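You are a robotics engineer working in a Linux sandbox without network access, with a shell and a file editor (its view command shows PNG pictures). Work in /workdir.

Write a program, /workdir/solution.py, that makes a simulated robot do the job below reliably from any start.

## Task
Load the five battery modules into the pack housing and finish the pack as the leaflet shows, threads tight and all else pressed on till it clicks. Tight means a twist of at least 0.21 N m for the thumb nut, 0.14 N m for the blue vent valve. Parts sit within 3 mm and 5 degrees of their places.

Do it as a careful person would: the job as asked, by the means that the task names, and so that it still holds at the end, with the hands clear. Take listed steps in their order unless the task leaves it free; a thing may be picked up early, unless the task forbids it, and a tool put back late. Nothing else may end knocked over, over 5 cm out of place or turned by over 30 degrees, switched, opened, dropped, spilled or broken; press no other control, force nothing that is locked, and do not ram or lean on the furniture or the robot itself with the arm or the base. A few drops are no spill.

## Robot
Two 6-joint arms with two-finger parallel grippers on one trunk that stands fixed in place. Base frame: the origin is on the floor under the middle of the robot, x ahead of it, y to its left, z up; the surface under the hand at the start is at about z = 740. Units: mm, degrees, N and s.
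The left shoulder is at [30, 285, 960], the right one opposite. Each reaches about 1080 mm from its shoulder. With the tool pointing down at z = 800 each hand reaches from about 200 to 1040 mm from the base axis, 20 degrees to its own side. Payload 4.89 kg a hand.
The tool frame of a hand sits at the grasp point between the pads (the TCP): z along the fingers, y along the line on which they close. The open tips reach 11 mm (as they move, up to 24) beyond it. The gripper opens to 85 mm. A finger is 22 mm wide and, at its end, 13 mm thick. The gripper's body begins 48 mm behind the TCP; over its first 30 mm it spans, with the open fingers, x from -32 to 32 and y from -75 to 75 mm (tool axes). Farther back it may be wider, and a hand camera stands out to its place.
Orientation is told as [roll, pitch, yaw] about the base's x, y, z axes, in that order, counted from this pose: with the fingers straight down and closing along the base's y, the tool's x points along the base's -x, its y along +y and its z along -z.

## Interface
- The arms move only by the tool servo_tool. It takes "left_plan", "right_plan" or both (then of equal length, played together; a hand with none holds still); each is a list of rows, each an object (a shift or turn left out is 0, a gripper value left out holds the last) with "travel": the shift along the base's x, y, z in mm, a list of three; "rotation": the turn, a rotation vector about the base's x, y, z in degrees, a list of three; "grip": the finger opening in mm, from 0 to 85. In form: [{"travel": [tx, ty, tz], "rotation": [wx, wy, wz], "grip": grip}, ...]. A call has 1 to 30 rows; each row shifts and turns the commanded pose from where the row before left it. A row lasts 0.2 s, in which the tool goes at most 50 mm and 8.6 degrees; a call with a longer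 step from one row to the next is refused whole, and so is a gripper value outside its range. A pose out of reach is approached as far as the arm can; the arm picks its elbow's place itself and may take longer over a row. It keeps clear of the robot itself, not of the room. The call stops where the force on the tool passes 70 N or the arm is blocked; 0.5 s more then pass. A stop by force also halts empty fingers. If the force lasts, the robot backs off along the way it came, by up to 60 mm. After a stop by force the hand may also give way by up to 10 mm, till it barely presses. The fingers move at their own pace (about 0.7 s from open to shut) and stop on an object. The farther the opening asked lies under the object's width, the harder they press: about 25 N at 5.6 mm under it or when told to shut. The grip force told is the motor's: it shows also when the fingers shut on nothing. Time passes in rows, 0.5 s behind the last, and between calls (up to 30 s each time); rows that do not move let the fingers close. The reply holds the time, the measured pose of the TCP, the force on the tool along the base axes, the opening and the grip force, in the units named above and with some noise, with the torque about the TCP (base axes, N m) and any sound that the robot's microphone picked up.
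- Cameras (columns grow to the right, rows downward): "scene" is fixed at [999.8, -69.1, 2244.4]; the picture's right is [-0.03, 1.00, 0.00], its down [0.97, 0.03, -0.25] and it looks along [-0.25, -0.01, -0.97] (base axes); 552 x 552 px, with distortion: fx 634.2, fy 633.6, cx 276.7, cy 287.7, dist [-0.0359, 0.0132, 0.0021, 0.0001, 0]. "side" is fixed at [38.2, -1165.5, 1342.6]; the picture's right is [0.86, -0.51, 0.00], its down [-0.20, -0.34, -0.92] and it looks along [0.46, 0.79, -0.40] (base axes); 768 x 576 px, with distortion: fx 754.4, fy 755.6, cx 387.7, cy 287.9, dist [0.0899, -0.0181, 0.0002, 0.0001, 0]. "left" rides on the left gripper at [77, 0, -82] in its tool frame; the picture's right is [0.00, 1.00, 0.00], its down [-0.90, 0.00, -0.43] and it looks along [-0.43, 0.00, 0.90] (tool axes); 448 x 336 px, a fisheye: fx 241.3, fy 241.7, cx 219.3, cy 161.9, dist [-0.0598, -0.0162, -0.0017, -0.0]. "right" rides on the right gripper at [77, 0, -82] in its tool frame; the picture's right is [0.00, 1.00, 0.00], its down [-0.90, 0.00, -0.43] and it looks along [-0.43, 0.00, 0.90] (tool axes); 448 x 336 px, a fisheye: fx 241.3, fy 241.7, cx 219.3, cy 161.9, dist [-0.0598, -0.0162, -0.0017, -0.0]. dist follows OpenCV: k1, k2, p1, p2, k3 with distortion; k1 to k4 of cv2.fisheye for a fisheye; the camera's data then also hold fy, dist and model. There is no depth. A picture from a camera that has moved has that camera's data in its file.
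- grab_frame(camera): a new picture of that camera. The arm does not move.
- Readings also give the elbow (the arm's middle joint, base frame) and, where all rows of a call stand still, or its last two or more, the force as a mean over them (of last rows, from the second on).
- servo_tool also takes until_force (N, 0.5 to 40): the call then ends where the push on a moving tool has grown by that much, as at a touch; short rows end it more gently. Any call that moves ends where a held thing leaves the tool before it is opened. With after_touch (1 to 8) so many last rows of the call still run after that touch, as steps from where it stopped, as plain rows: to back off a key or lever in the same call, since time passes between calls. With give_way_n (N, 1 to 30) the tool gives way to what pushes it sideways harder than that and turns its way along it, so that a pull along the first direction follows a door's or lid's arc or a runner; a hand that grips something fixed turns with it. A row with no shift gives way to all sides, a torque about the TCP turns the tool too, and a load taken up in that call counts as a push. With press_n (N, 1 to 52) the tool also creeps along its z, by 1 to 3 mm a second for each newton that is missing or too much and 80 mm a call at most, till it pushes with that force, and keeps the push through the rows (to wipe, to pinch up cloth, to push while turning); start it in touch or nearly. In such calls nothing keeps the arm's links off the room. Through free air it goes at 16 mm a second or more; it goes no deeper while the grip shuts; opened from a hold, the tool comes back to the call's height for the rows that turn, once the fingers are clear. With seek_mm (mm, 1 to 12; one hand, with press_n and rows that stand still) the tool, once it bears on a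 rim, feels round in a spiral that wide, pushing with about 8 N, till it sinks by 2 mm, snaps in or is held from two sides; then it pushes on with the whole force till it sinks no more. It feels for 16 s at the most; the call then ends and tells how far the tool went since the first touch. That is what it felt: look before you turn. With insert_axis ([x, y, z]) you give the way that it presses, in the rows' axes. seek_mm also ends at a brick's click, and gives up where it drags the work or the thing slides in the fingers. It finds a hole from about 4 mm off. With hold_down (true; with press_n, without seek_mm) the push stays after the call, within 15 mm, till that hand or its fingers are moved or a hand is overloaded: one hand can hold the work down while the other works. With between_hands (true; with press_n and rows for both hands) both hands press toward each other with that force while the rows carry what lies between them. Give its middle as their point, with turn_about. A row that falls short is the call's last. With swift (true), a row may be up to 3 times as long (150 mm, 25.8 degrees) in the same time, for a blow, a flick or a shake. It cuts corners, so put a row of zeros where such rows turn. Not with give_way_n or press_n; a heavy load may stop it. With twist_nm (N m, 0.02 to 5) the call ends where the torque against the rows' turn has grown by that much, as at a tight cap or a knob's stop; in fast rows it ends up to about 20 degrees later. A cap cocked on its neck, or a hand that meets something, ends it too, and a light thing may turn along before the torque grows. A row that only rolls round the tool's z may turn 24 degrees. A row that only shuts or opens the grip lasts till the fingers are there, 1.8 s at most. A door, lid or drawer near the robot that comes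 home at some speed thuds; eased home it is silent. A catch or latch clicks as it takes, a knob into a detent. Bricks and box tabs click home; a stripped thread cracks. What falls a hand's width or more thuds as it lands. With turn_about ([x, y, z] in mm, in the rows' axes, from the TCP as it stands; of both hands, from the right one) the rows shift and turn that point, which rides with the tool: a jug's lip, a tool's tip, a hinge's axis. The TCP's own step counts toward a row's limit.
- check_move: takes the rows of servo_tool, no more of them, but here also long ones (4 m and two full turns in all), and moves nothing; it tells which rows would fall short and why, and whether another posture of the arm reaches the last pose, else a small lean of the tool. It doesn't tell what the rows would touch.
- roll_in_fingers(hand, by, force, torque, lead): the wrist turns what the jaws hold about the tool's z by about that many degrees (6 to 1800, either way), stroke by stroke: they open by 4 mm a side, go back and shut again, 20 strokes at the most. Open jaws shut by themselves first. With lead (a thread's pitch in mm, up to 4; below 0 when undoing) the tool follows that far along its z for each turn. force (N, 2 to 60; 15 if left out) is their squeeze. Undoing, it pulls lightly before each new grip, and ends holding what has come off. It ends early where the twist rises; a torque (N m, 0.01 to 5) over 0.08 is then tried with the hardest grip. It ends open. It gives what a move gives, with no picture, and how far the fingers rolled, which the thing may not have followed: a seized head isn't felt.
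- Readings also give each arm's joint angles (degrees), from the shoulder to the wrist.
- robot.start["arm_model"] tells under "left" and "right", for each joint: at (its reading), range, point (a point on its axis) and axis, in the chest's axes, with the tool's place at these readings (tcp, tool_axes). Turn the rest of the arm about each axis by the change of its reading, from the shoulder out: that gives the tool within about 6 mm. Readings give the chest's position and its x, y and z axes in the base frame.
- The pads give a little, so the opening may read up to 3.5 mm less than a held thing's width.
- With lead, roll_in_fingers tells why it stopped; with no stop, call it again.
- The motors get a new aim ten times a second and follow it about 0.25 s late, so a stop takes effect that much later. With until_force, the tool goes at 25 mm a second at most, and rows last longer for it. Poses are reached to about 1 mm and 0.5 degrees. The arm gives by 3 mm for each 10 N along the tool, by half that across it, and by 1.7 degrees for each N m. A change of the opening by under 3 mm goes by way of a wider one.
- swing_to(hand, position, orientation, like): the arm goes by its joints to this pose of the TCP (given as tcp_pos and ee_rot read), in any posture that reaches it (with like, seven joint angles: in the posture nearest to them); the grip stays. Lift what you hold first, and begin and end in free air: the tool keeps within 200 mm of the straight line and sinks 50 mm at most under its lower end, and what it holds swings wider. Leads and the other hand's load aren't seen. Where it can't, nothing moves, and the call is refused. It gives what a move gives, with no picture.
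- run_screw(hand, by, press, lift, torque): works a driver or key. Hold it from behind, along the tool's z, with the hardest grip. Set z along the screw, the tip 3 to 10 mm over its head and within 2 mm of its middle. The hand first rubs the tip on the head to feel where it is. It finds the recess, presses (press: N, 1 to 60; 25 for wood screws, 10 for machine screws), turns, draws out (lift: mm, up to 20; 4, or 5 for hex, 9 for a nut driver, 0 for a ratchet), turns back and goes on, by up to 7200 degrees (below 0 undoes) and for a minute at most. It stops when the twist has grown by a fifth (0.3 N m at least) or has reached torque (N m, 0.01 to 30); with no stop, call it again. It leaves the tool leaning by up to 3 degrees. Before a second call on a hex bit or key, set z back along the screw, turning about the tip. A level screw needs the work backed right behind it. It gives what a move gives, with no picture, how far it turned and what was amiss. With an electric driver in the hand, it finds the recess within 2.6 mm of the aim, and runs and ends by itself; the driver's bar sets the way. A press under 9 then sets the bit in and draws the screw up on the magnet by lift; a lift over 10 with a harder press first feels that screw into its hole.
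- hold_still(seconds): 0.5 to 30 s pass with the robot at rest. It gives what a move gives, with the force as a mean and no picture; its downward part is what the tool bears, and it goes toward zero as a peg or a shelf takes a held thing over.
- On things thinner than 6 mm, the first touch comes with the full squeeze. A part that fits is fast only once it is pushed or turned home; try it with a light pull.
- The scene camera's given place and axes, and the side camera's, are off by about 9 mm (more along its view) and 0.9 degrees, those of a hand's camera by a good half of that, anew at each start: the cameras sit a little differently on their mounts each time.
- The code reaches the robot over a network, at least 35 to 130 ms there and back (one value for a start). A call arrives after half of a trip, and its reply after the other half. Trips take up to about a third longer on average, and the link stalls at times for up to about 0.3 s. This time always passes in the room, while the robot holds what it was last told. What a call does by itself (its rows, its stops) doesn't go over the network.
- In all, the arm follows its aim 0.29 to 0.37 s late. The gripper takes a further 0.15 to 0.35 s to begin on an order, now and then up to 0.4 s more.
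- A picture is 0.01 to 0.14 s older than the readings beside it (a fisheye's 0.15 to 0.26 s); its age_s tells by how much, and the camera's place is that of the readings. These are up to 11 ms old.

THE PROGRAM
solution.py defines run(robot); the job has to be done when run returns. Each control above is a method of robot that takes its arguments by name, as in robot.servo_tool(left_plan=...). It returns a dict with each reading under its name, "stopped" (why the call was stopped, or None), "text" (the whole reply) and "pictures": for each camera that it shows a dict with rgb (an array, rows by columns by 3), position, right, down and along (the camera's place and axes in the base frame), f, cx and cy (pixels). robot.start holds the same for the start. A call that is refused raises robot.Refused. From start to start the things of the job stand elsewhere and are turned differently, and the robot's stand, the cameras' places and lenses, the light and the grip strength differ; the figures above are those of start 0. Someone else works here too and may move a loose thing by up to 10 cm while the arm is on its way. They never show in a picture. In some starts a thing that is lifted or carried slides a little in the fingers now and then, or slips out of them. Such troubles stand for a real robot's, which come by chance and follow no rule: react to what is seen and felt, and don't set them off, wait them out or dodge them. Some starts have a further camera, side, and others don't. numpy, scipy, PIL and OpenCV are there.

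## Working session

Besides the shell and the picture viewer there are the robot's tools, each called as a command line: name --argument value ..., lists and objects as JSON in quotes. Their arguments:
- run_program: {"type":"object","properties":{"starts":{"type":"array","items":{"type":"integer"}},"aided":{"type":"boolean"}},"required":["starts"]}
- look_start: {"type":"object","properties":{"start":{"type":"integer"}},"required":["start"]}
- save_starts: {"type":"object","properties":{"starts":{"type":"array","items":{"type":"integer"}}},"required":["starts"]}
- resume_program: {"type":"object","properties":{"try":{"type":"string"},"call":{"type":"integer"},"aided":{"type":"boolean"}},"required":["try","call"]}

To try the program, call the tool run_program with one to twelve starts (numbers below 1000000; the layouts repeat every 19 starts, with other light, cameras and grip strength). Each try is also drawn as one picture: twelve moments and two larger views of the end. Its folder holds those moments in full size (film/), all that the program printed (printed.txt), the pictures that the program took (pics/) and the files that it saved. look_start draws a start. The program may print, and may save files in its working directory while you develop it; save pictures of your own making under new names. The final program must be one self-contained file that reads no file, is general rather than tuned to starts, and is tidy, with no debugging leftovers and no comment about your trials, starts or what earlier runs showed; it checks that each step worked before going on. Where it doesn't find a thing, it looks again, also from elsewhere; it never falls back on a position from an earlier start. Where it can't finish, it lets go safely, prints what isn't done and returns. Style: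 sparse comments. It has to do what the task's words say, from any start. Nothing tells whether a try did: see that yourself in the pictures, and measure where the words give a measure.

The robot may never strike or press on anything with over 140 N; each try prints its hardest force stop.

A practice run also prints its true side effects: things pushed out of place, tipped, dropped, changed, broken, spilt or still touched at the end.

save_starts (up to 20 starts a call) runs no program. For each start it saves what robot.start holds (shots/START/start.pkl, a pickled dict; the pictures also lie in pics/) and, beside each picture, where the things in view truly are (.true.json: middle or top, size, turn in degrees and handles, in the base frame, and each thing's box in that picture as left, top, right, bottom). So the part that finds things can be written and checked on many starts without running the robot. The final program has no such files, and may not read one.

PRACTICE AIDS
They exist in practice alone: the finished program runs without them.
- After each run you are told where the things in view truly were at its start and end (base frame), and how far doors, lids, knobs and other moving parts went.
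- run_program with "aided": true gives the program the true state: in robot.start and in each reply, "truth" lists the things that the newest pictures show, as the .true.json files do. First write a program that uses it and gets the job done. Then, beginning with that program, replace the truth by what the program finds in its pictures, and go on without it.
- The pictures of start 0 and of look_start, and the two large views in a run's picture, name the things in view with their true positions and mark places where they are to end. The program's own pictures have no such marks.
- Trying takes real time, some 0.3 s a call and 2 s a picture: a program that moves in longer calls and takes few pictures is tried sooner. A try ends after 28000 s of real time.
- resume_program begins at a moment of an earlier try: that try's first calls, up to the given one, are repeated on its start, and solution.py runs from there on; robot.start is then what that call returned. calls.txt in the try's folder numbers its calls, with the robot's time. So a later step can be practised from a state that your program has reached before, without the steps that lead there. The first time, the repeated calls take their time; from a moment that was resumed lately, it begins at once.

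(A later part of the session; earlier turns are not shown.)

```bash
cd /workdir; ls; wc -l src/*.py; cat build.sh; cat src/p1_model.py
```

```text
build.sh
dev
pics
runs
shots
solution.py
src
src_v018
src_v024
start0
   30 src/dev_tail.py
  313 src/p1_model.py
  386 src/p2_vision.py
  157 src/p3_arm.py
  702 src/p4_job.py
 1588 total
#!/bin/sh
cd /workdir; cat src/p[0-9]*.py src/dev_tail.py > solution.py; python -m pyflakes solution.py 2>/dev/null; python -c "import ast;ast.parse(open('solution.py').read())"; wc -l solution.py
"""Assembles the battery pack in the order of the leaflet.

Poses are 4x4 matrices or [x, y, z, roll, pitch, yaw] in mm and degrees. A hand's frame sits at
its TCP with z toward the wrist; a part's frame sits at the middle of its underside.
"""
from collections import Counter, namedtuple
from dataclasses import dataclass, replace
from functools import cache, cached_property
from itertools import groupby, product
from operator import itemgetter

import cv2
import numpy as np
from scipy.optimize import least_squares
from scipy.spatial import cKDTree
from scipy.spatial.distance import cdist
from scipy.spatial.transform import Rotation

TABLE = 740.0
SIDES = {'left': 1, 'right': -1}


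# ---------------------------------------------------------------- geometry

def frame(x=0, y=0, z=0, roll=0, pitch=0, yaw=0):
    T = np.eye(4)
    T[:3, :3] = Rotation.from_euler('xyz', [roll, pitch, yaw], degrees=True).as_matrix()
    T[:3, 3] = x, y, z
    return T


def numbers(T):
    return np.r_[T[:3, 3], Rotation.from_matrix(T[:3, :3]).as_euler('xyz', degrees=True)]


def apply(T, points):
    return np.asarray(points, float) @ T[:3, :3].T + T[:3, 3]


inv = np.linalg.inv
norm = np.linalg.norm
first = itemgetter(0)


def wrap(angle, period=360):
    return (angle + period / 2) % period - period / 2


def heading(T):
    return np.degrees(np.arctan2(T[1, 0], T[0, 0]))


def tilt(T):
    return np.degrees(np.arccos(np.clip(T[2, 2], -1, 1)))


def box(x0, x1, y0, y1):
    return np.array([[x0, y0], [x1, y0], [x1, y1], [x0, y1]], float)


def plate(half_x, half_y, x=0, y=0):
    return box(x - half_x, x + half_x, y - half_y, y + half_y)


def disc(radius, x=0, y=0):
    a = np.arange(28) * np.pi / 14
    return np.c_[x + radius * np.cos(a), y + radius * np.sin(a)]


def stadium(half_length, radius):
    a = np.linspace(-np.pi / 2, np.pi / 2, 13)
    end = np.c_[half_length + radius * np.cos(a), radius * np.sin(a)]
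    return np.vstack([end, -end])


class Prism(namedtuple('Prism', 'outline z0 z1 colour', defaults=[None])):
    """A convex outline drawn up from z0 to z1."""

    @cached_property
    def points(self):
        """Points along its upper and lower rim."""
        ends = zip(self.outline, np.roll(self.outline, -1, 0))
        rim = np.vstack([np.linspace(a, b, int(norm(b - a) / 7) + 1, endpoint=False) for a, b in ends])
        return np.vstack([np.c_[rim, np.full(len(rim), z)] for z in (self.z1, self.z0)])

    def entry(self, eye, points):
        """Where the rays from eye through points enter it (1 is at the point, inf is a miss)."""
        side = np.roll(self.outline, -1, 0) - self.outline
        normals = np.vstack([np.c_[side[:, 1], -side[:, 0], np.zeros(len(side))], [0, 0, 1], [0, 0, -1]])
        levels = np.r_[(normals[:-2, :2] * self.outline).sum(1), self.z1, -self.z0]
        slope = (points - eye) @ normals.T
        t = (levels - normals @ eye) / np.where(slope == 0, 1e-9, slope)
        near, far = np.where(slope < 0, t, -np.inf).max(1), np.where(slope >= 0, t, np.inf).min(1)
        return np.where((near < far) & (far > 0), near, np.inf)

    def silhouette(self, eye):
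        """Rows of point, tangent and outward direction along its outline as seen from eye."""
        side = np.roll(self.outline, -1, 0) - self.outline
        length = norm(side, axis=1)
        along = side / length[:, None]
        out = np.c_[along[:, 1], -along[:, 0]]
        facing = ((eye[:2] - self.outline) * out).sum(1) > 0
        rows = []
        for i, corner in enumerate(self.outline):
            for z, up, seen in ((self.z1, 1, eye[2] > self.z1), (self.z0, -1, eye[2] < self.z0)):
                if facing[i] != seen:
                    rows += [[*(corner + a * side[i]), z, *along[i], 0, *out[i], up] for a in stations(length[i])]
            if facing[i] != facing[i - 1] and self.z1 - self.z0 > 8:
                rows += [[*corner, self.z0 + a * (self.z1 - self.z0), 0, 0, 1, *(out[i] + out[i - 1]), 0]
                         for a in stations(self.z1 - self.z0)]
        return np.array(rows).reshape(-1, 9)


def stations(length):
    count = max(1, int(length / 2.6))
    at = (np.arange(count) + .5) / count
    return at[1:-1] if count > 2 else at


# ---------------------------------------------------------------- the kit

# Weights of red, green and blue that make each colour stand out from its surroundings.
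CONTRAST = {
    'red': (.8, -.6, -.2), 'orange': (.6, 0, -.8), 'yellow': (.3, .4, -.9), 'brass': (.3, .4, -.9),
    'green': (-.7, .9, -.4), 'blue': (-.7, -.6, 1.1), 'dark': (-.3, -.3, -.4), 'grey': (.3, -.2, -.9),
    'hole': (-.5, -.5, 0), 'white': (.7, .2, 0), 'paper': (.7, .2, 0),
}


@dataclass(eq=False)
class Kind:
    name: str
    prisms: list
    period: float = 0        # it looks the same after this turn; 0 if it is round
    width: float = 0         # between the pads
    tips: float = 0          # height of the fingertips on it
    shifts: tuple = (0,)     # places along it where it may be gripped
    top: float = 0           # height of the face to press on
    rolls: tuple = (90, 180)  # it may come to rest rolled so far about its x
    roll: float = 0
    upright: 'Kind' = None

    def __post_init__(self):
        self.upright = self.upright or self
        self.length = 2 * max(prism.outline[:, 0].max() for prism in self.prisms)
        self.long = self.length > 80
        self.lie = np.eye(4)
        points = np.vstack([prism.points for prism in self.prisms])
        if self.roll:
            self.lie = frame(roll=self.roll, yaw=0 if self.long else 90) @ frame(z=-self.top / 2)
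            heights = apply(self.lie, points)[:, 2]
            self.lie[2, 3] -= heights.min()
            self.width = self.length if not self.long else self.width if self.roll == 180 else self.top
            self.tips, self.top = self.tips * np.ptp(heights) / self.top, np.ptp(heights)
            if self.roll != 180:
                self.period = 360
        self.points = apply(self.lie, points)

    @cached_property
    def tipped(self):
        """The part's other rests, each with a frame of its own on the table and y where the pads close."""
        return [replace(self, roll=roll, rolls=(), shifts=self.shifts if self.long else (0,)) for roll in self.rolls]

    @property
    def righted(self):
        """The rest that one turn toward upright leads to, and its frame in this one's."""
        following = self.upright.tipped[0] if self.roll == 180 else self.upright
        return following, self.lie @ inv(following.lie)

    def edges(self, eye):
        """Rows of point, tangent, outward direction and contrast of the edges seen from eye."""
        rows, eye = [], apply(inv(self.lie), eye)
        for prism in self.prisms:
            if prism.colour in CONTRAST:
                edge = prism.silhouette(eye)
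                for other in self.prisms:
                    if other is not prism:
                        t = other.entry(eye, edge[:, :3] + .5 * edge[:, 6:])
                        edge = edge[t == np.inf if other.colour == prism.colour else t >= 1]
                rows.append(np.c_[edge, np.tile(CONTRAST[prism.colour], (len(edge), 1))])
        return carry_edges(self.lie, np.vstack(rows))


def carry_edges(T, rows):
    return np.c_[apply(T, rows[:, :3]), rows[:, 3:6] @ T[:3, :3].T, rows[:, 6:9] @ T[:3, :3].T, rows[:, 9:]]


def cap(name, radius, height, colour, tips=9):
    prisms = [Prism(disc(radius), 0, height - 2, colour), Prism(disc(radius - 1.2), height - 2, height, colour)]
    if colour == 'yellow':
        prisms.append(Prism(disc(5), height, height + .1, 'solid'))
    prisms.append(Prism(disc(7), -.1, 0, 'hole'))
    return Kind(name, prisms, 0, 2 * radius, tips, top=height)


MODULE = Kind('module', [
    Prism(box(44, 60, -26, 26), 0, 40, 'red'), Prism(box(-60, -44, -26, 26), 0, 40, 'dark'),
    Prism(plate(44, 26), 0, 40), Prism(plate(33, 20), 40, 40.1, 'metal'),
    Prism(disc(10, 45), 40, 41), Prism(disc(10, -45), 40, 41),
    Prism(disc(3.5, 45), 41, 53), Prism(disc(3.5, -45), 41, 53)], 360, 52, 24, (0, 22, -22, 36, -36), 40, (90, -90))
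BAR = Kind('clamp bar', [
    Prism(plate(210, 12), 0, 10, 'grey'), Prism(disc(5, 198), 10, 10.1), Prism(disc(5, -198), 10, 10.1)],
    180, 24, 2.5, top=10, rolls=())
NUT = Kind('thumb nut', [
    Prism(disc(15), 6.7, 19, 'brass'), Prism(disc(9), 0, 6.7, 'brass'),
    Prism(disc(4), 19, 19.1, 'hole'), Prism(disc(4), -.1, 0, 'hole')], 0, 30, 7, top=19)
LINK = Kind('link', [
    Prism(stadium(36, 10.9), 16, 19.8, 'orange'), Prism(plate(26, 7.5), 3, 16, 'orange'),
    *[Prism(disc(10.8, x), 0, 16, 'orange') for x in (-36, 36)],
    *[Prism(disc(5.3, x), -.1, 0, 'hole') for x in (-36, 36)]], 180, 22, 8, (0, 20, -20, 34, -34), 19.8)
RED_COVER = cap('red pole cover', 11.9, 22.2, 'red')
BLACK_COVER = cap('black pole cover', 11.9, 22.2, 'dark')
COOLANT_CAP = cap('coolant cap', 12.3, 22.8, 'yellow')
VALVE = cap('vent valve', 13.9, 20, 'blue', 6)
CONTROLLER = Kind('controller', [
    Prism(plate(35.2, 16.9), 0, 32.2, 'green'), Prism(box(-10.6, 31.6, -11.2, 11.2), 32.2, 32.3, 'white'),
    Prism(box(-31.4, -15.2, -11, 11), 32.2, 38), Prism(box(-31.4, -15.2, -11, 11), 38, 38.1, 'white')],
    360, 34, 14, (0, 12, -12), 32.3, (90, -90, 180))
PLUG = Kind('service plug', [
    Prism(plate(25.8, 15.8), 15, 21, 'orange'), Prism(plate(21.3, 6.6), 21, 45.3, 'orange'),
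    Prism(plate(20, 10.6), 0, 15, 'dark')], 180, 14, 25, top=45.3, rolls=(71, 111))
BAR_REST = 12
STAND = Kind('stand', [Prism(plate(110, 8), 0, 4), *[Prism(plate(8, 25, x), 0, BAR_REST) for x in (-110, 110)]])
LEAFLET = Kind('leaflet', [Prism(box(0, 302, -211, 211), -1, 0, 'paper')], 360)
LEAFLET_SLOPE = 60

# The housing's frame sits on the table under the middle bay, x toward the ports.
BAYS = 72 * np.arange(-2, 3)
RED_END = (-1, 1, -1, 1, -1)
FLOOR, RIM, STUD_Y = 22, 38, 198


class HousingKind(Kind):
    WALLS = [Prism(box(-61, 61, y + 27, y + 45), 0, RIM - .3) for y in (-216, *BAYS)] + [
        Prism(box(61, 123, -213, 213), 0, RIM - .3), Prism(box(-75, -61, -213, 213), 0, RIM - .3)]

    def edges(self, eye):
        rows = []

        def line(a, b, count, out, contrast):
            along = np.subtract(b, a) / norm(np.subtract(b, a))
            rows.extend([*p, *along, *out, *contrast] for p in np.linspace(a, b, count))

        bright = np.full(3, 1 / 3)
        for y, red in zip(BAYS, RED_END):
            for s in (-1, 1):
                line((39.4 * s, y - 20, FLOOR), (39.4 * s, y + 20, FLOOR), 9, (-s, 0, 0),
                     CONTRAST['red' if s == red else 'dark'])
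                if (eye[1] - y) * s > 50:
                    line((-45, y + 28.3 * s, RIM), (45, y + 28.3 * s, RIM), 10, (0, -s, 0), bright)
        for s in (-1, 1):
            line((-52, 213.5 * s, RIM), (112, 213.5 * s, RIM), 25, (0, s, 0), bright)
        line((123.5, -200, RIM), (123.5, 200, RIM), 45, (1, 0, 0), bright)
        rows = np.array(rows)
        for wall in self.WALLS:
            rows = rows[wall.entry(eye, rows[:, :3]) >= 1]
        return rows


HOUSING = HousingKind('housing', [Prism(box(-75, 123.5, -213.5, 213.5), RIM - 1, RIM, 'white')] + [
    prism for y, red in zip(BAYS, RED_END) for prism in (
        Prism(plate(61, 28, 0, y), RIM, RIM + .1), Prism(plate(9, 22, 48 * red, y), FLOOR, FLOOR + .1, 'red'),
        Prism(plate(36, 20, 0, y), FLOOR, FLOOR + .1, 'table'))], 360)
HOUSING_SOLID = Kind('housing', [
    Prism(box(-74, 123.5, -213.5, 213.5), 0, RIM), Prism(box(-81.5, 131.5, -220.5, 220.5), 0, 14),
    *[Prism(plate(61, 8, 0, y + 36), FLOOR, RIM) for y in BAYS[:-1]],
    *[Prism(plate(20, 228, x), 0, 14.5) for x in (-61.5, 111.5)],
    *[Prism(disc(r, 0, s * STUD_Y), RIM, z) for s in (-1, 1) for r, z in ((4, 89), (9, 60))],
    *[Prism(disc(7, 99, y), RIM, 60) for y in (-182, -125, -50)]])

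# A step's part ends with its underside at x, y, z in the housing's frame and first meets its seat at the
# height entry. drag is the force that it may meet on the way in, press the push that it gets on its top.
# It is let go at release over its place: on top of its thread, or where the fingers would meet a stud.
Step = namedtuple('Step', 'kind x y z yaw entry drag press twist release', defaults=[5.5, 22, 0, 0])
JOB = [
    *[Step(MODULE, 0, y, FLOOR, 90 - 90 * red, RIM, 2, 6, release=7 * (abs(y) > 100)) for y, red in zip(BAYS, RED_END)],
    Step(BAR, 0, 0, 62, 90, 89, 2, 6),
    *[Step(NUT, 0, y, 72, 0, 89, press=4, twist=.21, release=7.6) for y in (-STUD_Y, STUD_Y)],
    *[Step(LINK, x, y, 62.7, 90, 75) for x, y in ((-45, -108), (45, -36), (-45, 36), (45, 108))],
    Step(RED_COVER, -45, 144, 62.5, 0, 75), Step(BLACK_COVER, 45, -144, 62.5, 0, 75),
    *[Step(COOLANT_CAP, 99, y, 42.5, 0, 57.5) for y in (-182, -125)],
    Step(VALVE, 99, -50, 53.2, 0, 63, press=4, twist=.14, release=4.5),
    Step(CONTROLLER, 99, 135, 38, 90, 45), Step(PLUG, 99, 35, 39, 90, 52)]
THREAD_PITCH = 1.25


# ---------------------------------------------------------------- the gripper

def tip_reach(opening):
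    return np.interp(opening, [0, 12, 24, 36, 52, 70, 85], [23.8, 24.1, 24.1, 22.9, 20.7, 16.1, 11])


def gripper_boxes(opening):
    """Rows of x0, x1, y0, y1 and the lowest z, for one half of the hand (y > 0)."""
    pad, tip = opening / 2, -tip_reach(opening)
    return np.array([[-11, 11, pad, pad + 13, tip], [-14, 14, pad, pad + 30, tip + 39],
                     [-18, 18, 12, 75, 29], [-36, 36, 0, 75, 47], [-102, 0, 0, 26, 64], [-62, 62, 0, 62, 170]])


def clearance(hand, opening, points):
    """The least gap between the points and the gripper, or the space above it."""
    x, y, z = apply(inv(hand), points).T[:, :, None]
    x0, x1, y0, y1, low = gripper_boxes(opening).T
    return np.maximum.reduce([x0 - x, x - x1, y0 - abs(y), abs(y) - y1, low - z]).min(initial=99)


def lowest_point(hand, opening):
    corners = [(x, y, low) for x0, x1, _, y1, low in gripper_boxes(opening) for x in (x0, x1) for y in (-y1, y1)]
    return apply(hand, corners)[:, 2].min()


CAMERA_MOUNT = np.eye(4)
CAMERA_MOUNT[:3] = np.c_[frame(pitch=-25.54)[:3, :3] @ [[0, 1, 0], [1, 0, 0], [0, 0, -1]], [-77, 0, 82]]
```

```bash
cd /workdir; cat src/p2_vision.py
```

```text
# ---------------------------------------------------------------- pictures

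class View:
    """A picture with its camera's pose; hand is the hand's pose for a camera that rides on one."""

    def __init__(self, camera, picture, correction, hand=None, opening=85):
        self.camera, self.hand, self.opening = camera, hand, opening
        self.rgb = np.array(picture['rgb'], np.float32) + 3
        if hand is None:
            axes = np.array([picture[key] for key in ('right', 'down', 'along')], float).T
            self.nominal = np.r_[np.c_[Rotation.from_matrix(axes).as_matrix(), picture['position']], [[0, 0, 0, 1]]]
        else:
            self.nominal = hand @ CAMERA_MOUNT
        self.pose = self.nominal @ correction
        self.focus = np.array([picture['f'], picture.get('fy', picture['f'])])
        self.centre = np.array([picture['cx'], picture['cy']])
        self.dist = picture.get('dist', [0] * 5)
        self.fisheye = picture.get('model') == 'fisheye'
        self.usable = self.find_usable()
        self.rgb *= 110 / self.table_colour()

    @property
    def eye(self):
        return self.pose[:3, 3]

    def project(self, points):
        q = (points - self.eye) @ self.pose[:3, :3]
        if self.fisheye:
            r = np.hypot(q[..., 0], q[..., 1])
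            angle = np.minimum(np.arctan2(r, q[..., 2]), 1.45)
            scale = angle * np.polyval([*self.dist[3::-1], 1], angle ** 2) / np.maximum(r, 1e-9)
            return q[..., :2] * scale[..., None] * self.focus + self.centre
        x, y = np.moveaxis(np.clip(q[..., :2] / np.maximum(q[..., 2:], 1e-3), -1.2, 1.2), -1, 0)
        k1, k2, p1, p2, k3 = self.dist
        r2 = x * x + y * y
        gain = np.polyval([k3, k2, k1, 1], r2)
        return np.stack([x * gain + 2 * p1 * x * y + p2 * (r2 + 2 * x * x),
                         y * gain + p1 * (r2 + 2 * y * y) + 2 * p2 * x * y], -1) * self.focus + self.centre

    def find_usable(self):
        mask = np.zeros(self.rgb.shape[:2], np.uint8)
        mask[3:-3, 3:-3] = 1
        if self.hand is not None:
            rows, columns = np.indices(mask.shape)
            mask[np.hypot(columns - self.centre[0], rows - self.centre[1]) > 222] = 0
            for x0, x1, y0, y1, low in gripper_boxes(self.opening)[:4]:
                for s in (-1, 1):
                    solid = Prism(box(x0 - 1, x1 + 1, s * y0, s * (y1 + 2)), low - 1, 70)
                    outline = self.project(apply(self.hand, solid.points))
                    cv2.fillConvexPoly(mask, cv2.convexHull(outline.round().astype(np.int32)), 0)
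        return cv2.erode(mask, np.ones((3, 3), np.uint8))

    def table_colour(self):
        """The table is the large bluish surface; all colours are told relative to it."""
        rgb = cv2.blur(self.rgb, (5, 5))
        rgb = rgb[(self.usable > 0) & (rgb.max(2) > 45)]
        blueness = np.log(rgb[:, 2] / rgb[:, 0])
        return np.median(rgb[abs(blueness - np.percentile(blueness, 88)) < .1], 0)

    def sample(self, image, pixels, method=cv2.INTER_LINEAR):
        return cv2.remap(image, pixels.astype(np.float32), None, method)

    def measure(self, edges, span):
        """Finds each edge near where it should be: pixel, normal, and whether it was seen."""
        point, along, out, contrast = np.split(edges, 4, 1)
        pixel = self.project(point)
        along = self.project(point + .2 * along) - pixel
        along /= norm(along, axis=1, keepdims=True) + 1e-12
        normal = along[:, ::-1] * [-1, 1]
        normal *= np.sign(((self.project(point + .2 * out) - pixel) * normal).sum(1))[:, None]
        steps = np.arange(-span - 1, span + 1.01, .5)
        line = pixel[:, None] + steps[:, None] * normal[:, None]
        colours = sum(self.sample(self.rgb, line + k * along[:, None], cv2.INTER_CUBIC) for k in (-1, 0, 1)) / 3
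        profile = (colours * contrast[:, None]).sum(2)
        fall = profile[:, :-2] - profile[:, 2:]
        a, b, c, steps = fall[:, :-2], fall[:, 1:-1], fall[:, 2:], steps[2:-2]
        peaks = np.where((b >= a) & (b >= c), b, 0)
        best = np.arange(len(point)), np.argmax(peaks * np.exp(-.5 * (steps / span) ** 2), 1)
        offset = steps[best[1]] + .25 * (a[best] - c[best]) / np.minimum(a[best] - 2 * b[best] + c[best], -1e-6)
        return pixel + normal * offset[:, None], normal, peaks[best] > 4.5

    def sight(self, kind, pose, span):
        """The model's edge points that were found, their pixels and normals, and how many were to be expected."""
        local = kind.edges(apply(inv(pose), self.eye))
        edges = carry_edges(pose, local)
        shown = self.visible(edges[:, :3]) if len(edges) else np.zeros(0, bool)
        if shown.sum() < 10:
            return np.zeros((0, 3)), *np.zeros((2, 0, 2)), .4 * len(local)
        pixels, normals, seen = self.measure(edges[shown], span)
        return local[shown][seen, :3], pixels[seen], normals[seen], max(shown.sum(), .4 * len(local))

    def visible(self, points):
        return self.sample(self.usable, self.project(points)[None], cv2.INTER_NEAREST)[0] > 0

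    def colours(self):
        """Masks of the colours, judged against the table's colour nearby."""
        rgb = cv2.GaussianBlur(self.rgb, (0, 0), .6)
        relative = np.log(rgb / 110)
        plain = np.float32(self.usable * (np.ptp(relative, axis=2) < .15) * (abs(relative.mean(2)) < .6))
        table = (cv2.GaussianBlur(rgb * plain[..., None], (0, 0), 16) + .03 * 110) / (
            cv2.GaussianBlur(plain, (0, 0), 16)[..., None] + .03)
        r, g, b = np.moveaxis(np.log(rgb / table), -1, 0)
        warm, cool, light = r - g - .16, b - g + .13, np.maximum(np.maximum(r, g), b)
        strength, hue = np.hypot(warm, cool), np.degrees(np.arctan2(cool, warm))

        def within(low, high, least=.27):
            return ((hue - low) % 360 < high - low) & (strength > least)

        is_ = {'red': within(-23, 30, .35), 'orange': within(-62, -23), 'yellow': within(-112, -62),
               'green': within(-185, -112, .2), 'blue': (b - g > .13) & (b - r > .13)}
        coloured = is_['red'] | is_['orange'] | is_['yellow'] | is_['green'] | is_['blue']
        is_['white'] = is_['metal'] = ~coloured & (r > .42) & (strength < .27)
        is_['dark'] = is_['grey'] = ~coloured & ~is_['white'] & ((r - b > .125) | (light < -.8))
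        is_['table'] = ~coloured & ~is_['white'] & ~is_['dark']
        is_['brass'] = within(-112, -52) | is_['white']
        is_['paper'] = is_['white'] | is_['yellow'] | is_['orange']
        is_['hole'] = cv2.morphologyEx(r.copy(), cv2.MORPH_BLACKHAT, disc_kernel(11 if self.fisheye else 3)) > .15
        is_['solid'] = ~is_['hole']
        return is_


Fit = namedtuple('Fit', 'pose quality points pixels normals')
ON_TABLE = (30, 30, 0, 0, 0, 20)
STRAY = .35          # trust in a mere patch of colour


def fit(views, kind, pose, freedom=ON_TABLE, spans=(6, 4, 3, 2, 2), axes=np.eye(4)):
    """Moves the model till its edges lie on the pictures'; freedom is its leeway along and about axes."""
    freedom = np.array(freedom, float)
    free = np.flatnonzero(freedom)
    pivot = frame(*apply(pose, [0, 0, kind.top / 2]))
    pivot[:3, :3] = axes[:3, :3]
    start, shift = inv(pivot) @ pose, np.zeros(6)

    def moved(by):
        return pivot @ frame(*by) @ start

    def misfit(by):
        return np.concatenate([((view.project(apply(moved(by), at)) - pixel) * normal).sum(1)
                               for view, at, pixel, normal in zip(views, points, pixels, normals)])

    for span in spans:
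        points, pixels, normals, expected = zip(*(view.sight(kind, moved(shift), span) for view in views))
        error = misfit(shift)
        if len(error) < 5:
            return Fit(moved(shift), 0, np.zeros((0, 3)), *np.zeros((2, 0, 2)))
        slope = np.array([(misfit(shift + 1e-3 * np.eye(6)[k]) - error) / 1e-3 for k in free]).T
        prior, step = 1 / freedom[free] ** 2, np.zeros(len(free))
        for _ in range(12):
            weighted = slope.T / (1 + ((error + slope @ step) / (.2 * span)) ** 2)
            step = -np.linalg.solve(weighted @ slope + np.diag(prior), weighted @ error + prior * shift[free])
        shift[free] += step
    close = abs(error + slope @ step) < .8
    return Fit(moved(shift), close.sum() / sum(expected), *(np.vstack(rows)[close] for rows in (points, pixels, normals)))


class Plan:
    """A picture's colours laid out on a level plane, in which the models are sought."""
    CELL = 2.0
    CORNER = np.array([250.0, -800.0])
    SHAPE = (600, 800)

    def __init__(self, view, table=TABLE):
        self.view, self.table, self.level = view, table, table + 15
        grid = np.moveaxis(np.indices(self.SHAPE), 0, -1) * self.CELL + self.CORNER
        points = np.dstack([grid, np.full(self.SHAPE, self.level)])
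        pixels = view.project(points)
        steep = norm(grid - view.eye[:2], axis=2) < 1.6 * (view.eye[2] - self.level)
        self.open = view.sample(view.usable, pixels, cv2.INTER_NEAREST) * steep.astype(np.float32)
        self.maps = {name: view.sample(np.float32(mask), pixels) for name, mask in view.colours().items()}
        self.tabletop = self.find_tabletop()

    def find_tabletop(self):
        _, labels, stats, _ = cv2.connectedComponentsWithStats(
            cv2.erode(np.uint8(self.maps['table'] * self.open > .5), disc_kernel(2)))
        wide = 1 + np.flatnonzero(stats[1:, 4] > .25 * stats[1:, 4].max(initial=0))
        hull = np.zeros(self.SHAPE, np.uint8)
        if len(wide):
            cv2.fillConvexPoly(hull, cv2.convexHull(cv2.findNonZero(np.uint8(np.isin(labels, wide)))), 1)
        return hull

    def cells(self, points):
        eye = self.view.eye
        scale = (eye[2] - self.level) / np.maximum(eye[2] - points[:, 2:], 30)
        return (eye[:2] + (points[:, :2] - eye[:2]) * scale - self.CORNER) / self.CELL

    def draw(self, image, corner, pose, prism, value):
        outline = self.cells(apply(pose, prism.points))[:, ::-1] - corner[::-1]
        cv2.fillConvexPoly(image, cv2.convexHull((outline * 16).round().astype(np.int32)), value, shift=4)

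    def shadow(self, part):
        mask = np.zeros(self.SHAPE, np.uint8)
        for prism in part.kind.prisms:
            self.draw(mask, np.zeros(2), part.pose @ part.kind.lie, prism, 1)
        return mask

    def cover(self, part):
        """Takes what this part explains out of the search."""
        self.open *= 1 - cv2.dilate(self.shadow(part), np.ones((5, 5), np.uint8))

    def shares(self, part):
        """How much of the part's place is open to view, and how much of it shows bare table."""
        place = self.shadow(part) > 0
        if not place.any():
            return 0, 0
        return self.open[place].mean(), (self.open * self.maps['table'])[place].mean()

    def match(self, kind, pose, reach):
        """The best score of the model within reach (mm) of this pose, and its pose there."""
        cells = self.cells(apply(pose, kind.points))
        corner = np.floor(cells.min(0)).astype(int) - 5
        size = np.ceil(cells.max(0)).astype(int) + 6 - corner
        slack = int(reach / self.CELL)
        low, high = corner - slack, corner + size + slack
        if size.max() > 500 or (high <= 0).any() or (low >= self.SHAPE).any():
            return -1, pose
        model = pose @ kind.lie
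        eye = apply(inv(model), self.view.eye)
        order = range(len(kind.prisms))
        if kind is not HOUSING:
            order = sorted(order, key=lambda i: (kind.prisms[i].z1 * np.sign(eye[2] - kind.upright.top / 2),
                                                 -norm(kind.prisms[i].outline.mean(0) - eye[:2])))
        picture = np.zeros(size, np.uint8)
        names = [None, *sorted({prism.colour for prism in kind.prisms if prism.colour})]
        for i in order:
            self.draw(picture, corner, model, kind.prisms[i], 1 + names.index(kind.prisms[i].colour))
        body = (picture > 0).astype(np.uint8)
        ring = cv2.dilate(body, disc_kernel(4)) - cv2.dilate(body, disc_kernel(2))

        def window(image):
            inside = image[max(low[0], 0):high[0], max(low[1], 0):high[1]]
            before = np.maximum(-low, 0)
            return np.pad(inside, np.c_[before, high - low - before - inside.shape])

        open_ = window(self.open)

        def share(name, region, least):
            region = np.float32(region)
            return cv2.matchTemplate(window(self.maps[name]) * open_, region, cv2.TM_CCORR) / np.maximum(
                cv2.matchTemplate(open_, region, cv2.TM_CCORR), least * region.sum() + 1e-3)

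        score = weights = 0
        for k, name in enumerate(names):
            region = picture == k + 1
            if name and region.any():
                score = score + share(name, region, .7) * region.sum() ** .5
                weights += region.sum() ** .5
        score = score / max(weights, 1) * (.25 + .75 * share('table', ring, .35))
        best = np.unravel_index(np.argmax(score), score.shape)
        shift = (np.array(best) - slack) * self.CELL
        height = apply(pose, [0, 0, kind.top / 2])[2]
        shift *= (self.view.eye[2] - height) / (self.view.eye[2] - self.level)
        return score[best], frame(*shift) @ pose

    def blobs(self, name, least):
        """Middle and extent (mm) of the patches of a colour."""
        mask = np.uint8(self.maps[name] * self.open * self.tabletop > .5)
        mask = cv2.morphologyEx(mask, cv2.MORPH_OPEN, disc_kernel(1))
        _, _, stats, middles = cv2.connectedComponentsWithStats(mask)
        return [(middle[::-1] * self.CELL + self.CORNER, max(stat[2:4]) * self.CELL)
                for stat, middle in zip(stats[1:], middles[1:]) if stat[4] * self.CELL ** 2 > least]

    def strays(self, kind, known):
        """A part of this kind for each patch of its colour that nothing known explains."""
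        open_ = self.open.copy()
        for part in known:
            self.cover(part)
        blobs = self.blobs(kind.prisms[0].colour, 2000 if kind is BAR else 150)
        self.open = open_
        return [Part(kind, frame(*middle, self.table), STRAY) for middle, _ in blobs]

    def search(self, kind, poses, reach):
        score, pose = max((self.match(kind, pose, reach) for pose in poses), key=first)
        return self.match(kind, pose, 8) if score > 0 else (score, pose)

    def find_housing(self):
        poses = [frame(600, 0, self.table, yaw=yaw) for yaw in range(-40, 41, 4)]
        score, pose = self.search(HOUSING, poses, 330)
        return self.search(HOUSING, [pose @ frame(yaw=yaw) for yaw in (-2, -1, 0, 1, 2)], 20)

    def find_leaflet(self):
        lean = frame(pitch=-LEAFLET_SLOPE)
        pose, turns, reach = frame(900, 0, self.table), range(-30, 31, 6), 330
        for _ in range(3):
            score, pose = self.search(LEAFLET, [pose @ frame(yaw=yaw) @ lean for yaw in turns], reach)
            pose, turns, reach = pose @ inv(lean), range(-6, 7, 2), 60
        return score, fit([self.view], LEAFLET, pose @ lean, spans=(8, 6, 4, 3, 2)).pose

    def offers(self, kind):
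        """Poses of this kind that would explain one of the patches of its colour."""
        key = kind.prisms[0]
        base = frame(*-apply(kind.lie, key.points).mean(0)[:2], self.table + (BAR_REST if kind is BAR else 0))
        turns = np.arange(0, kind.period or 1, 3 if kind is BAR else 12)
        for middle, extent in self.blobs(key.colour, .3 * cv2.contourArea(np.float32(key.outline))):
            poses = [frame(*middle, yaw=yaw) @ base for yaw in turns]
            score, pose = self.search(kind, poses, min(extent / 2, 60) + 6)
            if score > .6:
                result = fit([self.view], kind, pose, (4, 4, 0, 0, 0, 6 * bool(kind.period)),
                             (5, 3, 2, 2) if self.view.fisheye else (3, 2, 2))
                if result.quality > .4:
                    yield Part(kind, result.pose, score * result.quality), score

    def find_parts(self, kinds):
        """The parts that stand on the table; large ones explain a patch before small ones."""
        found = []
        for group in ([kind for kind in kinds if kind.length > 60], [kind for kind in kinds if kind.length <= 60]):
            for _ in range(3):
                count = len(found)
                offers = [offer for kind in group for offer in self.offers(kind)]
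                for part, score in sorted(offers, key=lambda offer: -offer[0].trust):
                    if self.match(part.kind, part.pose, 2)[0] > max(.58, score - .15):
                        found.append(part)
                        self.cover(part)
                if len(found) == count:
                    break
        return found


def identify(views, part, others, table):
    """The part in the rest and pose that fit several views best, or None."""
    kind, found = part.kind.upright, []
    plans = [Plan(view, table) for view in views]
    for plan, other in product(plans, others):
        plan.cover(other)
    for rest in (kind, *kind.tipped):
        turns = range(-15, 15, 3) if kind is BAR else (-10, 0, 10) if rest.period else (0,)
        freedom = (4, 4, 8, 0, 2, 4) if kind is BAR else (4, 4, 0, 0, 0, 10 * bool(rest.period))
        for yaw in range(0, rest.period or 1, 30):
            poses = [frame(*part.xy, table + BAR_REST / 2 * (kind is BAR), yaw=yaw + turn) for turn in turns]
            score, pose = max((plan.search(rest, poses, min(kind.length / 2, 60) + 15) for plan in plans), key=first)
            if score > .3:
                result = fit(views, rest, pose, freedom, (8, 6, 4, 3, 2, 2), pose)
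                found.append((result.quality, Part(rest, result.pose, .3 + .7 * result.quality)))
    quality, part = max(found, key=first, default=(0, None))
    return part if quality > .3 else None


def calibrate(views, housing):
    """The housing's pose and the corrections of the cameras' mounts that fit all views best."""
    cameras = sorted({view.camera for view in views})
    start = numbers(housing)
    leeway = np.r_[50, 50, 1.5, 5, np.ravel([[10] * 3 + [.9] * 3 if camera == 'scene' else [6] * 3 + [.6] * 3
                                             for camera in cameras])]

    def unpack(x):
        corrections = {camera: frame(*x[4 + 6 * k:10 + 6 * k]) for k, camera in enumerate(cameras)}
        for view in views:
            view.pose = view.nominal @ corrections[view.camera]
        return frame(*start[:3] + x[:3], yaw=start[5] + x[3]), corrections

    def misfit(x):
        pose, _ = unpack(x)
        errors = np.concatenate([((view.project(apply(pose, found.points)) - found.pixels) * found.normals).sum(1)
                                 for view, found in zip(views, fits) if found.quality > .3])
        return np.r_[errors / (1 + (errors / .6) ** 2) ** .25, x / leeway]

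    guesses = [Plan(view).search(HOUSING, [housing @ frame(yaw=yaw) for yaw in (-2, 0, 2)], 50)[1] for view in views]
    fits = [fit([view], HOUSING, guess, (8, 8, 8, 1, 1, 2)) for view, guess in zip(views, guesses)]
    x = np.zeros(len(leeway))
    for spans in ((6, 4, 2), (3, 2), (2,), (2,)):
        x = least_squares(misfit, x, x_scale=leeway, max_nfev=25).x
        housing, corrections = unpack(x)
        slack = np.array([1, 1, 1, .2, .2, .2]) * (2 if len(spans) > 1 else .05)
        fits = [fit([view], HOUSING, housing, slack, spans) for view in views]
    return housing, corrections, [found.quality for found in fits]


def disc_kernel(radius):
    return cv2.getStructuringElement(cv2.MORPH_ELLIPSE, (2 * radius + 1,) * 2)


@dataclass(eq=False)
class Part:
    kind: Kind
    pose: np.ndarray
    trust: float = 1

    @property
    def xy(self):
        return self.pose[:2, 3]

    @property
    def points(self):
        return apply(self.pose, self.kind.points)
```

```bash
cd /workdir; cat src/p3_arm.py; cat src/dev_tail.py
```

```text
# ---------------------------------------------------------------- the arms

UP = np.array([0, 0, 1, 0, 0, 0.])
WRIST, WRIST_OFFSET, ARM_OFFSET = 242, 100, 134


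class Trouble(Exception):
    """A step didn't go as it should."""


class Arm:
    """One arm. Its aim is where its rows have sent it, with a yaw that counts whole turns."""

    def __init__(self, robot, name):
        self.robot, self.name, self.side = robot, name, SIDES[name]
        self.reply = robot.start
        self.shoulder = np.add(robot.start['chest position'], robot.start['arm_model'][name]['point'][0])
        self.correction = np.eye(4)
        self.held = None
        self.sync()

    def read(self, key):
        return np.array(self.reply[f'{self.name}_{key}'], float)

    @property
    def measured(self):
        joints, angles = self.read('joint angles'), self.read('ee_rot')
        angles[2] += 360 * round((self.side * (joints[6] - joints[0]) - angles[2]) / 360)
        return np.r_[self.read('tcp_pos'), angles]

    @property
    def pose(self):
        return frame(*self.measured)

    @property
    def opening(self):
        return float(self.read('grip_width'))

    @property
    def wrench(self):
        return np.r_[self.read('force'), self.read('moment')]

    @property
    def turn(self):
        return self.posture(self.pose)[2]

    def grips(self, width):
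        return abs(self.opening - width) < 3.5 and self.read('grasp_force') > 5

    def sync(self):
        self.aim, self.doubt = self.measured, 1

    def posture(self, hand):
        """Stretch of the arm, its azimuth, the turn of the last joint, and points on wrist and forearm."""
        axis = hand[:3, 2]
        wrist = hand[:3, 3] + WRIST * axis
        dx, dy, _ = wrist - self.shoulder
        azimuth = np.arctan2(dy, dx) + self.side * np.arcsin(min(1, ARM_OFFSET / np.hypot(dx, dy)))
        lateral = np.array([-np.sin(azimuth), np.cos(azimuth), 0])
        outward = np.cross(lateral, axis) / norm(np.cross(lateral, axis))
        knuckle = wrist - WRIST_OFFSET * outward
        forearm = knuckle + self.side * ARM_OFFSET * lateral
        turn = np.arctan2(np.cross(outward, hand[:3, 0]) @ axis, outward @ hand[:3, 0])
        span = self.shoulder - forearm
        links = [wrist, knuckle, forearm, forearm + .15 * span, forearm + .3 * span]
        return norm(span), np.degrees(azimuth), np.degrees(turn), np.array(links)

    def reaches(self, hand):
        stretch, azimuth, turn, _ = self.posture(hand)
        sideways = (frame(yaw=-azimuth) @ hand)[1, 2]
        return stretch < 808 and abs(turn) < 163 and abs(sideways) < .85 and self.side * hand[1, 3] > -290

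    def unwound(self, hand):
        _, azimuth, turn, _ = self.posture(hand)
        goal = numbers(hand)
        goal[5] += 360 * round((azimuth + turn - goal[5]) / 360)
        return goal

    def play(self, rows, **options):
        try:
            self.reply = self.robot.servo_tool(**{f'{self.name}_plan': rows}, **options)
        except self.robot.Refused as refusal:
            raise Trouble(refusal) from refusal
        return self.reply['stopped']

    def rest(self, rows=3):
        self.play([{}] * rows)

    def grip(self, opening):
        self.play([{'grip': float(np.clip(opening, 0, 85))}])

    def go(self, goal, pace=45, rest=0, grip=None, **options):
        """Goes straight to goal; tells whether a touch that was asked for ended the way."""
        change = goal - self.aim
        count = int(np.ceil(max(norm(change[:3]) / pace, abs(change[3:]).sum() / 8.4, 1)))
        poses = [frame(*at[:3].round(1), *at[3:]) for at in np.linspace(self.aim, goal, count + 1)]
        rows = [{'travel': (b - a)[:3, 3].tolist(),
                 'rotation': Rotation.from_matrix((b @ inv(a))[:3, :3]).as_rotvec(degrees=True).tolist()}
                for a, b in zip(poses, poses[1:])] + [{}] * rest
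        if grip is not None:
            rows[0]['grip'] = float(np.clip(grip, 0, 85))
        for begin in range(0, len(rows), 30):
            if self.play(rows[begin:begin + 30], **options):
                if 'until_force' in options and 'as was asked' in self.reply['text']:
                    self.aim = np.r_[goal[:2], self.measured[2], goal[3:]]
                    return True
                self.sync()
                raise Trouble(self.reply['stopped'])
        self.aim = np.array(goal, float)
        self.doubt += min(.5, norm(change[:3]) / 500 + norm(change[3:]) / 200)
        if norm((self.aim - self.measured)[:2]) > 10 or norm((self.aim - self.measured)[3:]) > 6:
            self.sync()
            raise Trouble('the arm fell short')
        return False

    def go_level(self, z, **options):
        return self.go(np.r_[self.aim[:2], z, self.aim[3:]], **options)

    def trim(self):
        """Corrects the aim by a share of the error at rest in free air."""
        gain = self.doubt / (self.doubt + 1)
        self.aim = self.aim + gain * (self.measured - self.aim)
        self.doubt = self.doubt * (1 - gain) + .02

    def line_up(self, goal):
        """Comes down to goal in trimmed steps; returns the mean wrench on the way."""
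        wrenches = []
        for height in (9, 6, 3, 0):
            self.go(goal + height * UP, pace=20, rest=2)
            self.trim()
            wrenches.append(self.wrench)
        return np.mean(wrenches, 0)

    def twirl(self, angle, sink=0, rest=0, **options):
        """Turns about the upright axis; tells whether a twist that was asked for ended the turn."""
        count = int(abs(angle) / 20) + 1
        levels = np.linspace(self.aim[2], self.aim[2] - sink, count + 1).round(1)
        rows = [{'rotation': [0, 0, float(angle / count)], 'travel': [0, 0, float(z)]} for z in np.diff(levels)]
        if self.play(rows + [{}] * rest, **options):
            self.sync()
            if 'torque grew' not in self.reply['text']:
                raise Trouble(self.reply['stopped'])
            return True
        self.aim = self.aim + [0, 0, -sink, 0, 0, angle]
        return False

    def look(self):
        self.rest(2)
        picture = self.robot.grab_frame(camera=self.name)['pictures'][self.name]
        return View(self.name, picture, self.correction, self.pose, self.opening)

    def facing(self, point, distance, roll, pitch, yaw):
        """The hand's pose in which its camera looks at point."""
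        turn = frame(0, 0, 0, roll, pitch, yaw)
        return frame(*point - apply(turn @ CAMERA_MOUNT, [0, 0, distance])) @ turn


import pickle, time, traceback
LOG = open('log.txt', 'w')
def log(*a):
    print(*[np.round(x, 2).tolist() if isinstance(x, (np.ndarray, float, np.floating)) else x for x in a], file=LOG, flush=True)
class Recorder:
    def __init__(s, robot):
        s.r, s.start, s.Refused, s.n, s.last, s.calls = robot, robot.start, robot.Refused, 0, robot.start, 0
    def __getattr__(s, name):
        def call(**k):
            o = getattr(s.r, name)(**k); s.calls += 1
            if name == 'grab_frame':
                p = dict(o['pictures'][k['camera']]); p['camera'] = k['camera']; p['truth'] = o.get('truth')
                p['rgb'] = cv2.imencode('.png', np.asarray(p['rgb']))[1]
                p.update({key: v for key, v in s.last.items() if key.startswith(('left_', 'right_'))})
                pickle.dump(p, open(f'v{s.n:03d}.pkl', 'wb')); log(f'   #{s.calls} view {s.n}', k['camera']); s.n += 1
                return o
            s.last = o; h = 'left' if 'left_plan' in k or k.get('hand') == 'left' else 'right'
            ex = [l[:110] for l in o['text'].split('\n') if not l.startswith(('t:', 'left_', 'right_', 'chest', 'left joints', 'right joints', 'stops so far'))]
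            f = lambda key: ' '.join(str(x) for x in o[f'{h}_{key}'])
            log(f'   #{s.calls} {o["t"]}', h[0], len(k.get(h + '_plan', [])), f('tcp_pos'), 'R', f('ee_rot'), 'F', f('force'), 'M', f('moment'), 'g', o[h + '_grip_width'], o[h + '_grasp_force'], ' | '.join(ex))
            return o
        return call
_run = run
def run(robot):
    t = time.time()
    try: _run(Recorder(robot))
    except Exception: print(traceback.format_exc()[-1500:])
    print('real', round(time.time() - t), 'cpu', round(time.process_time()))
```

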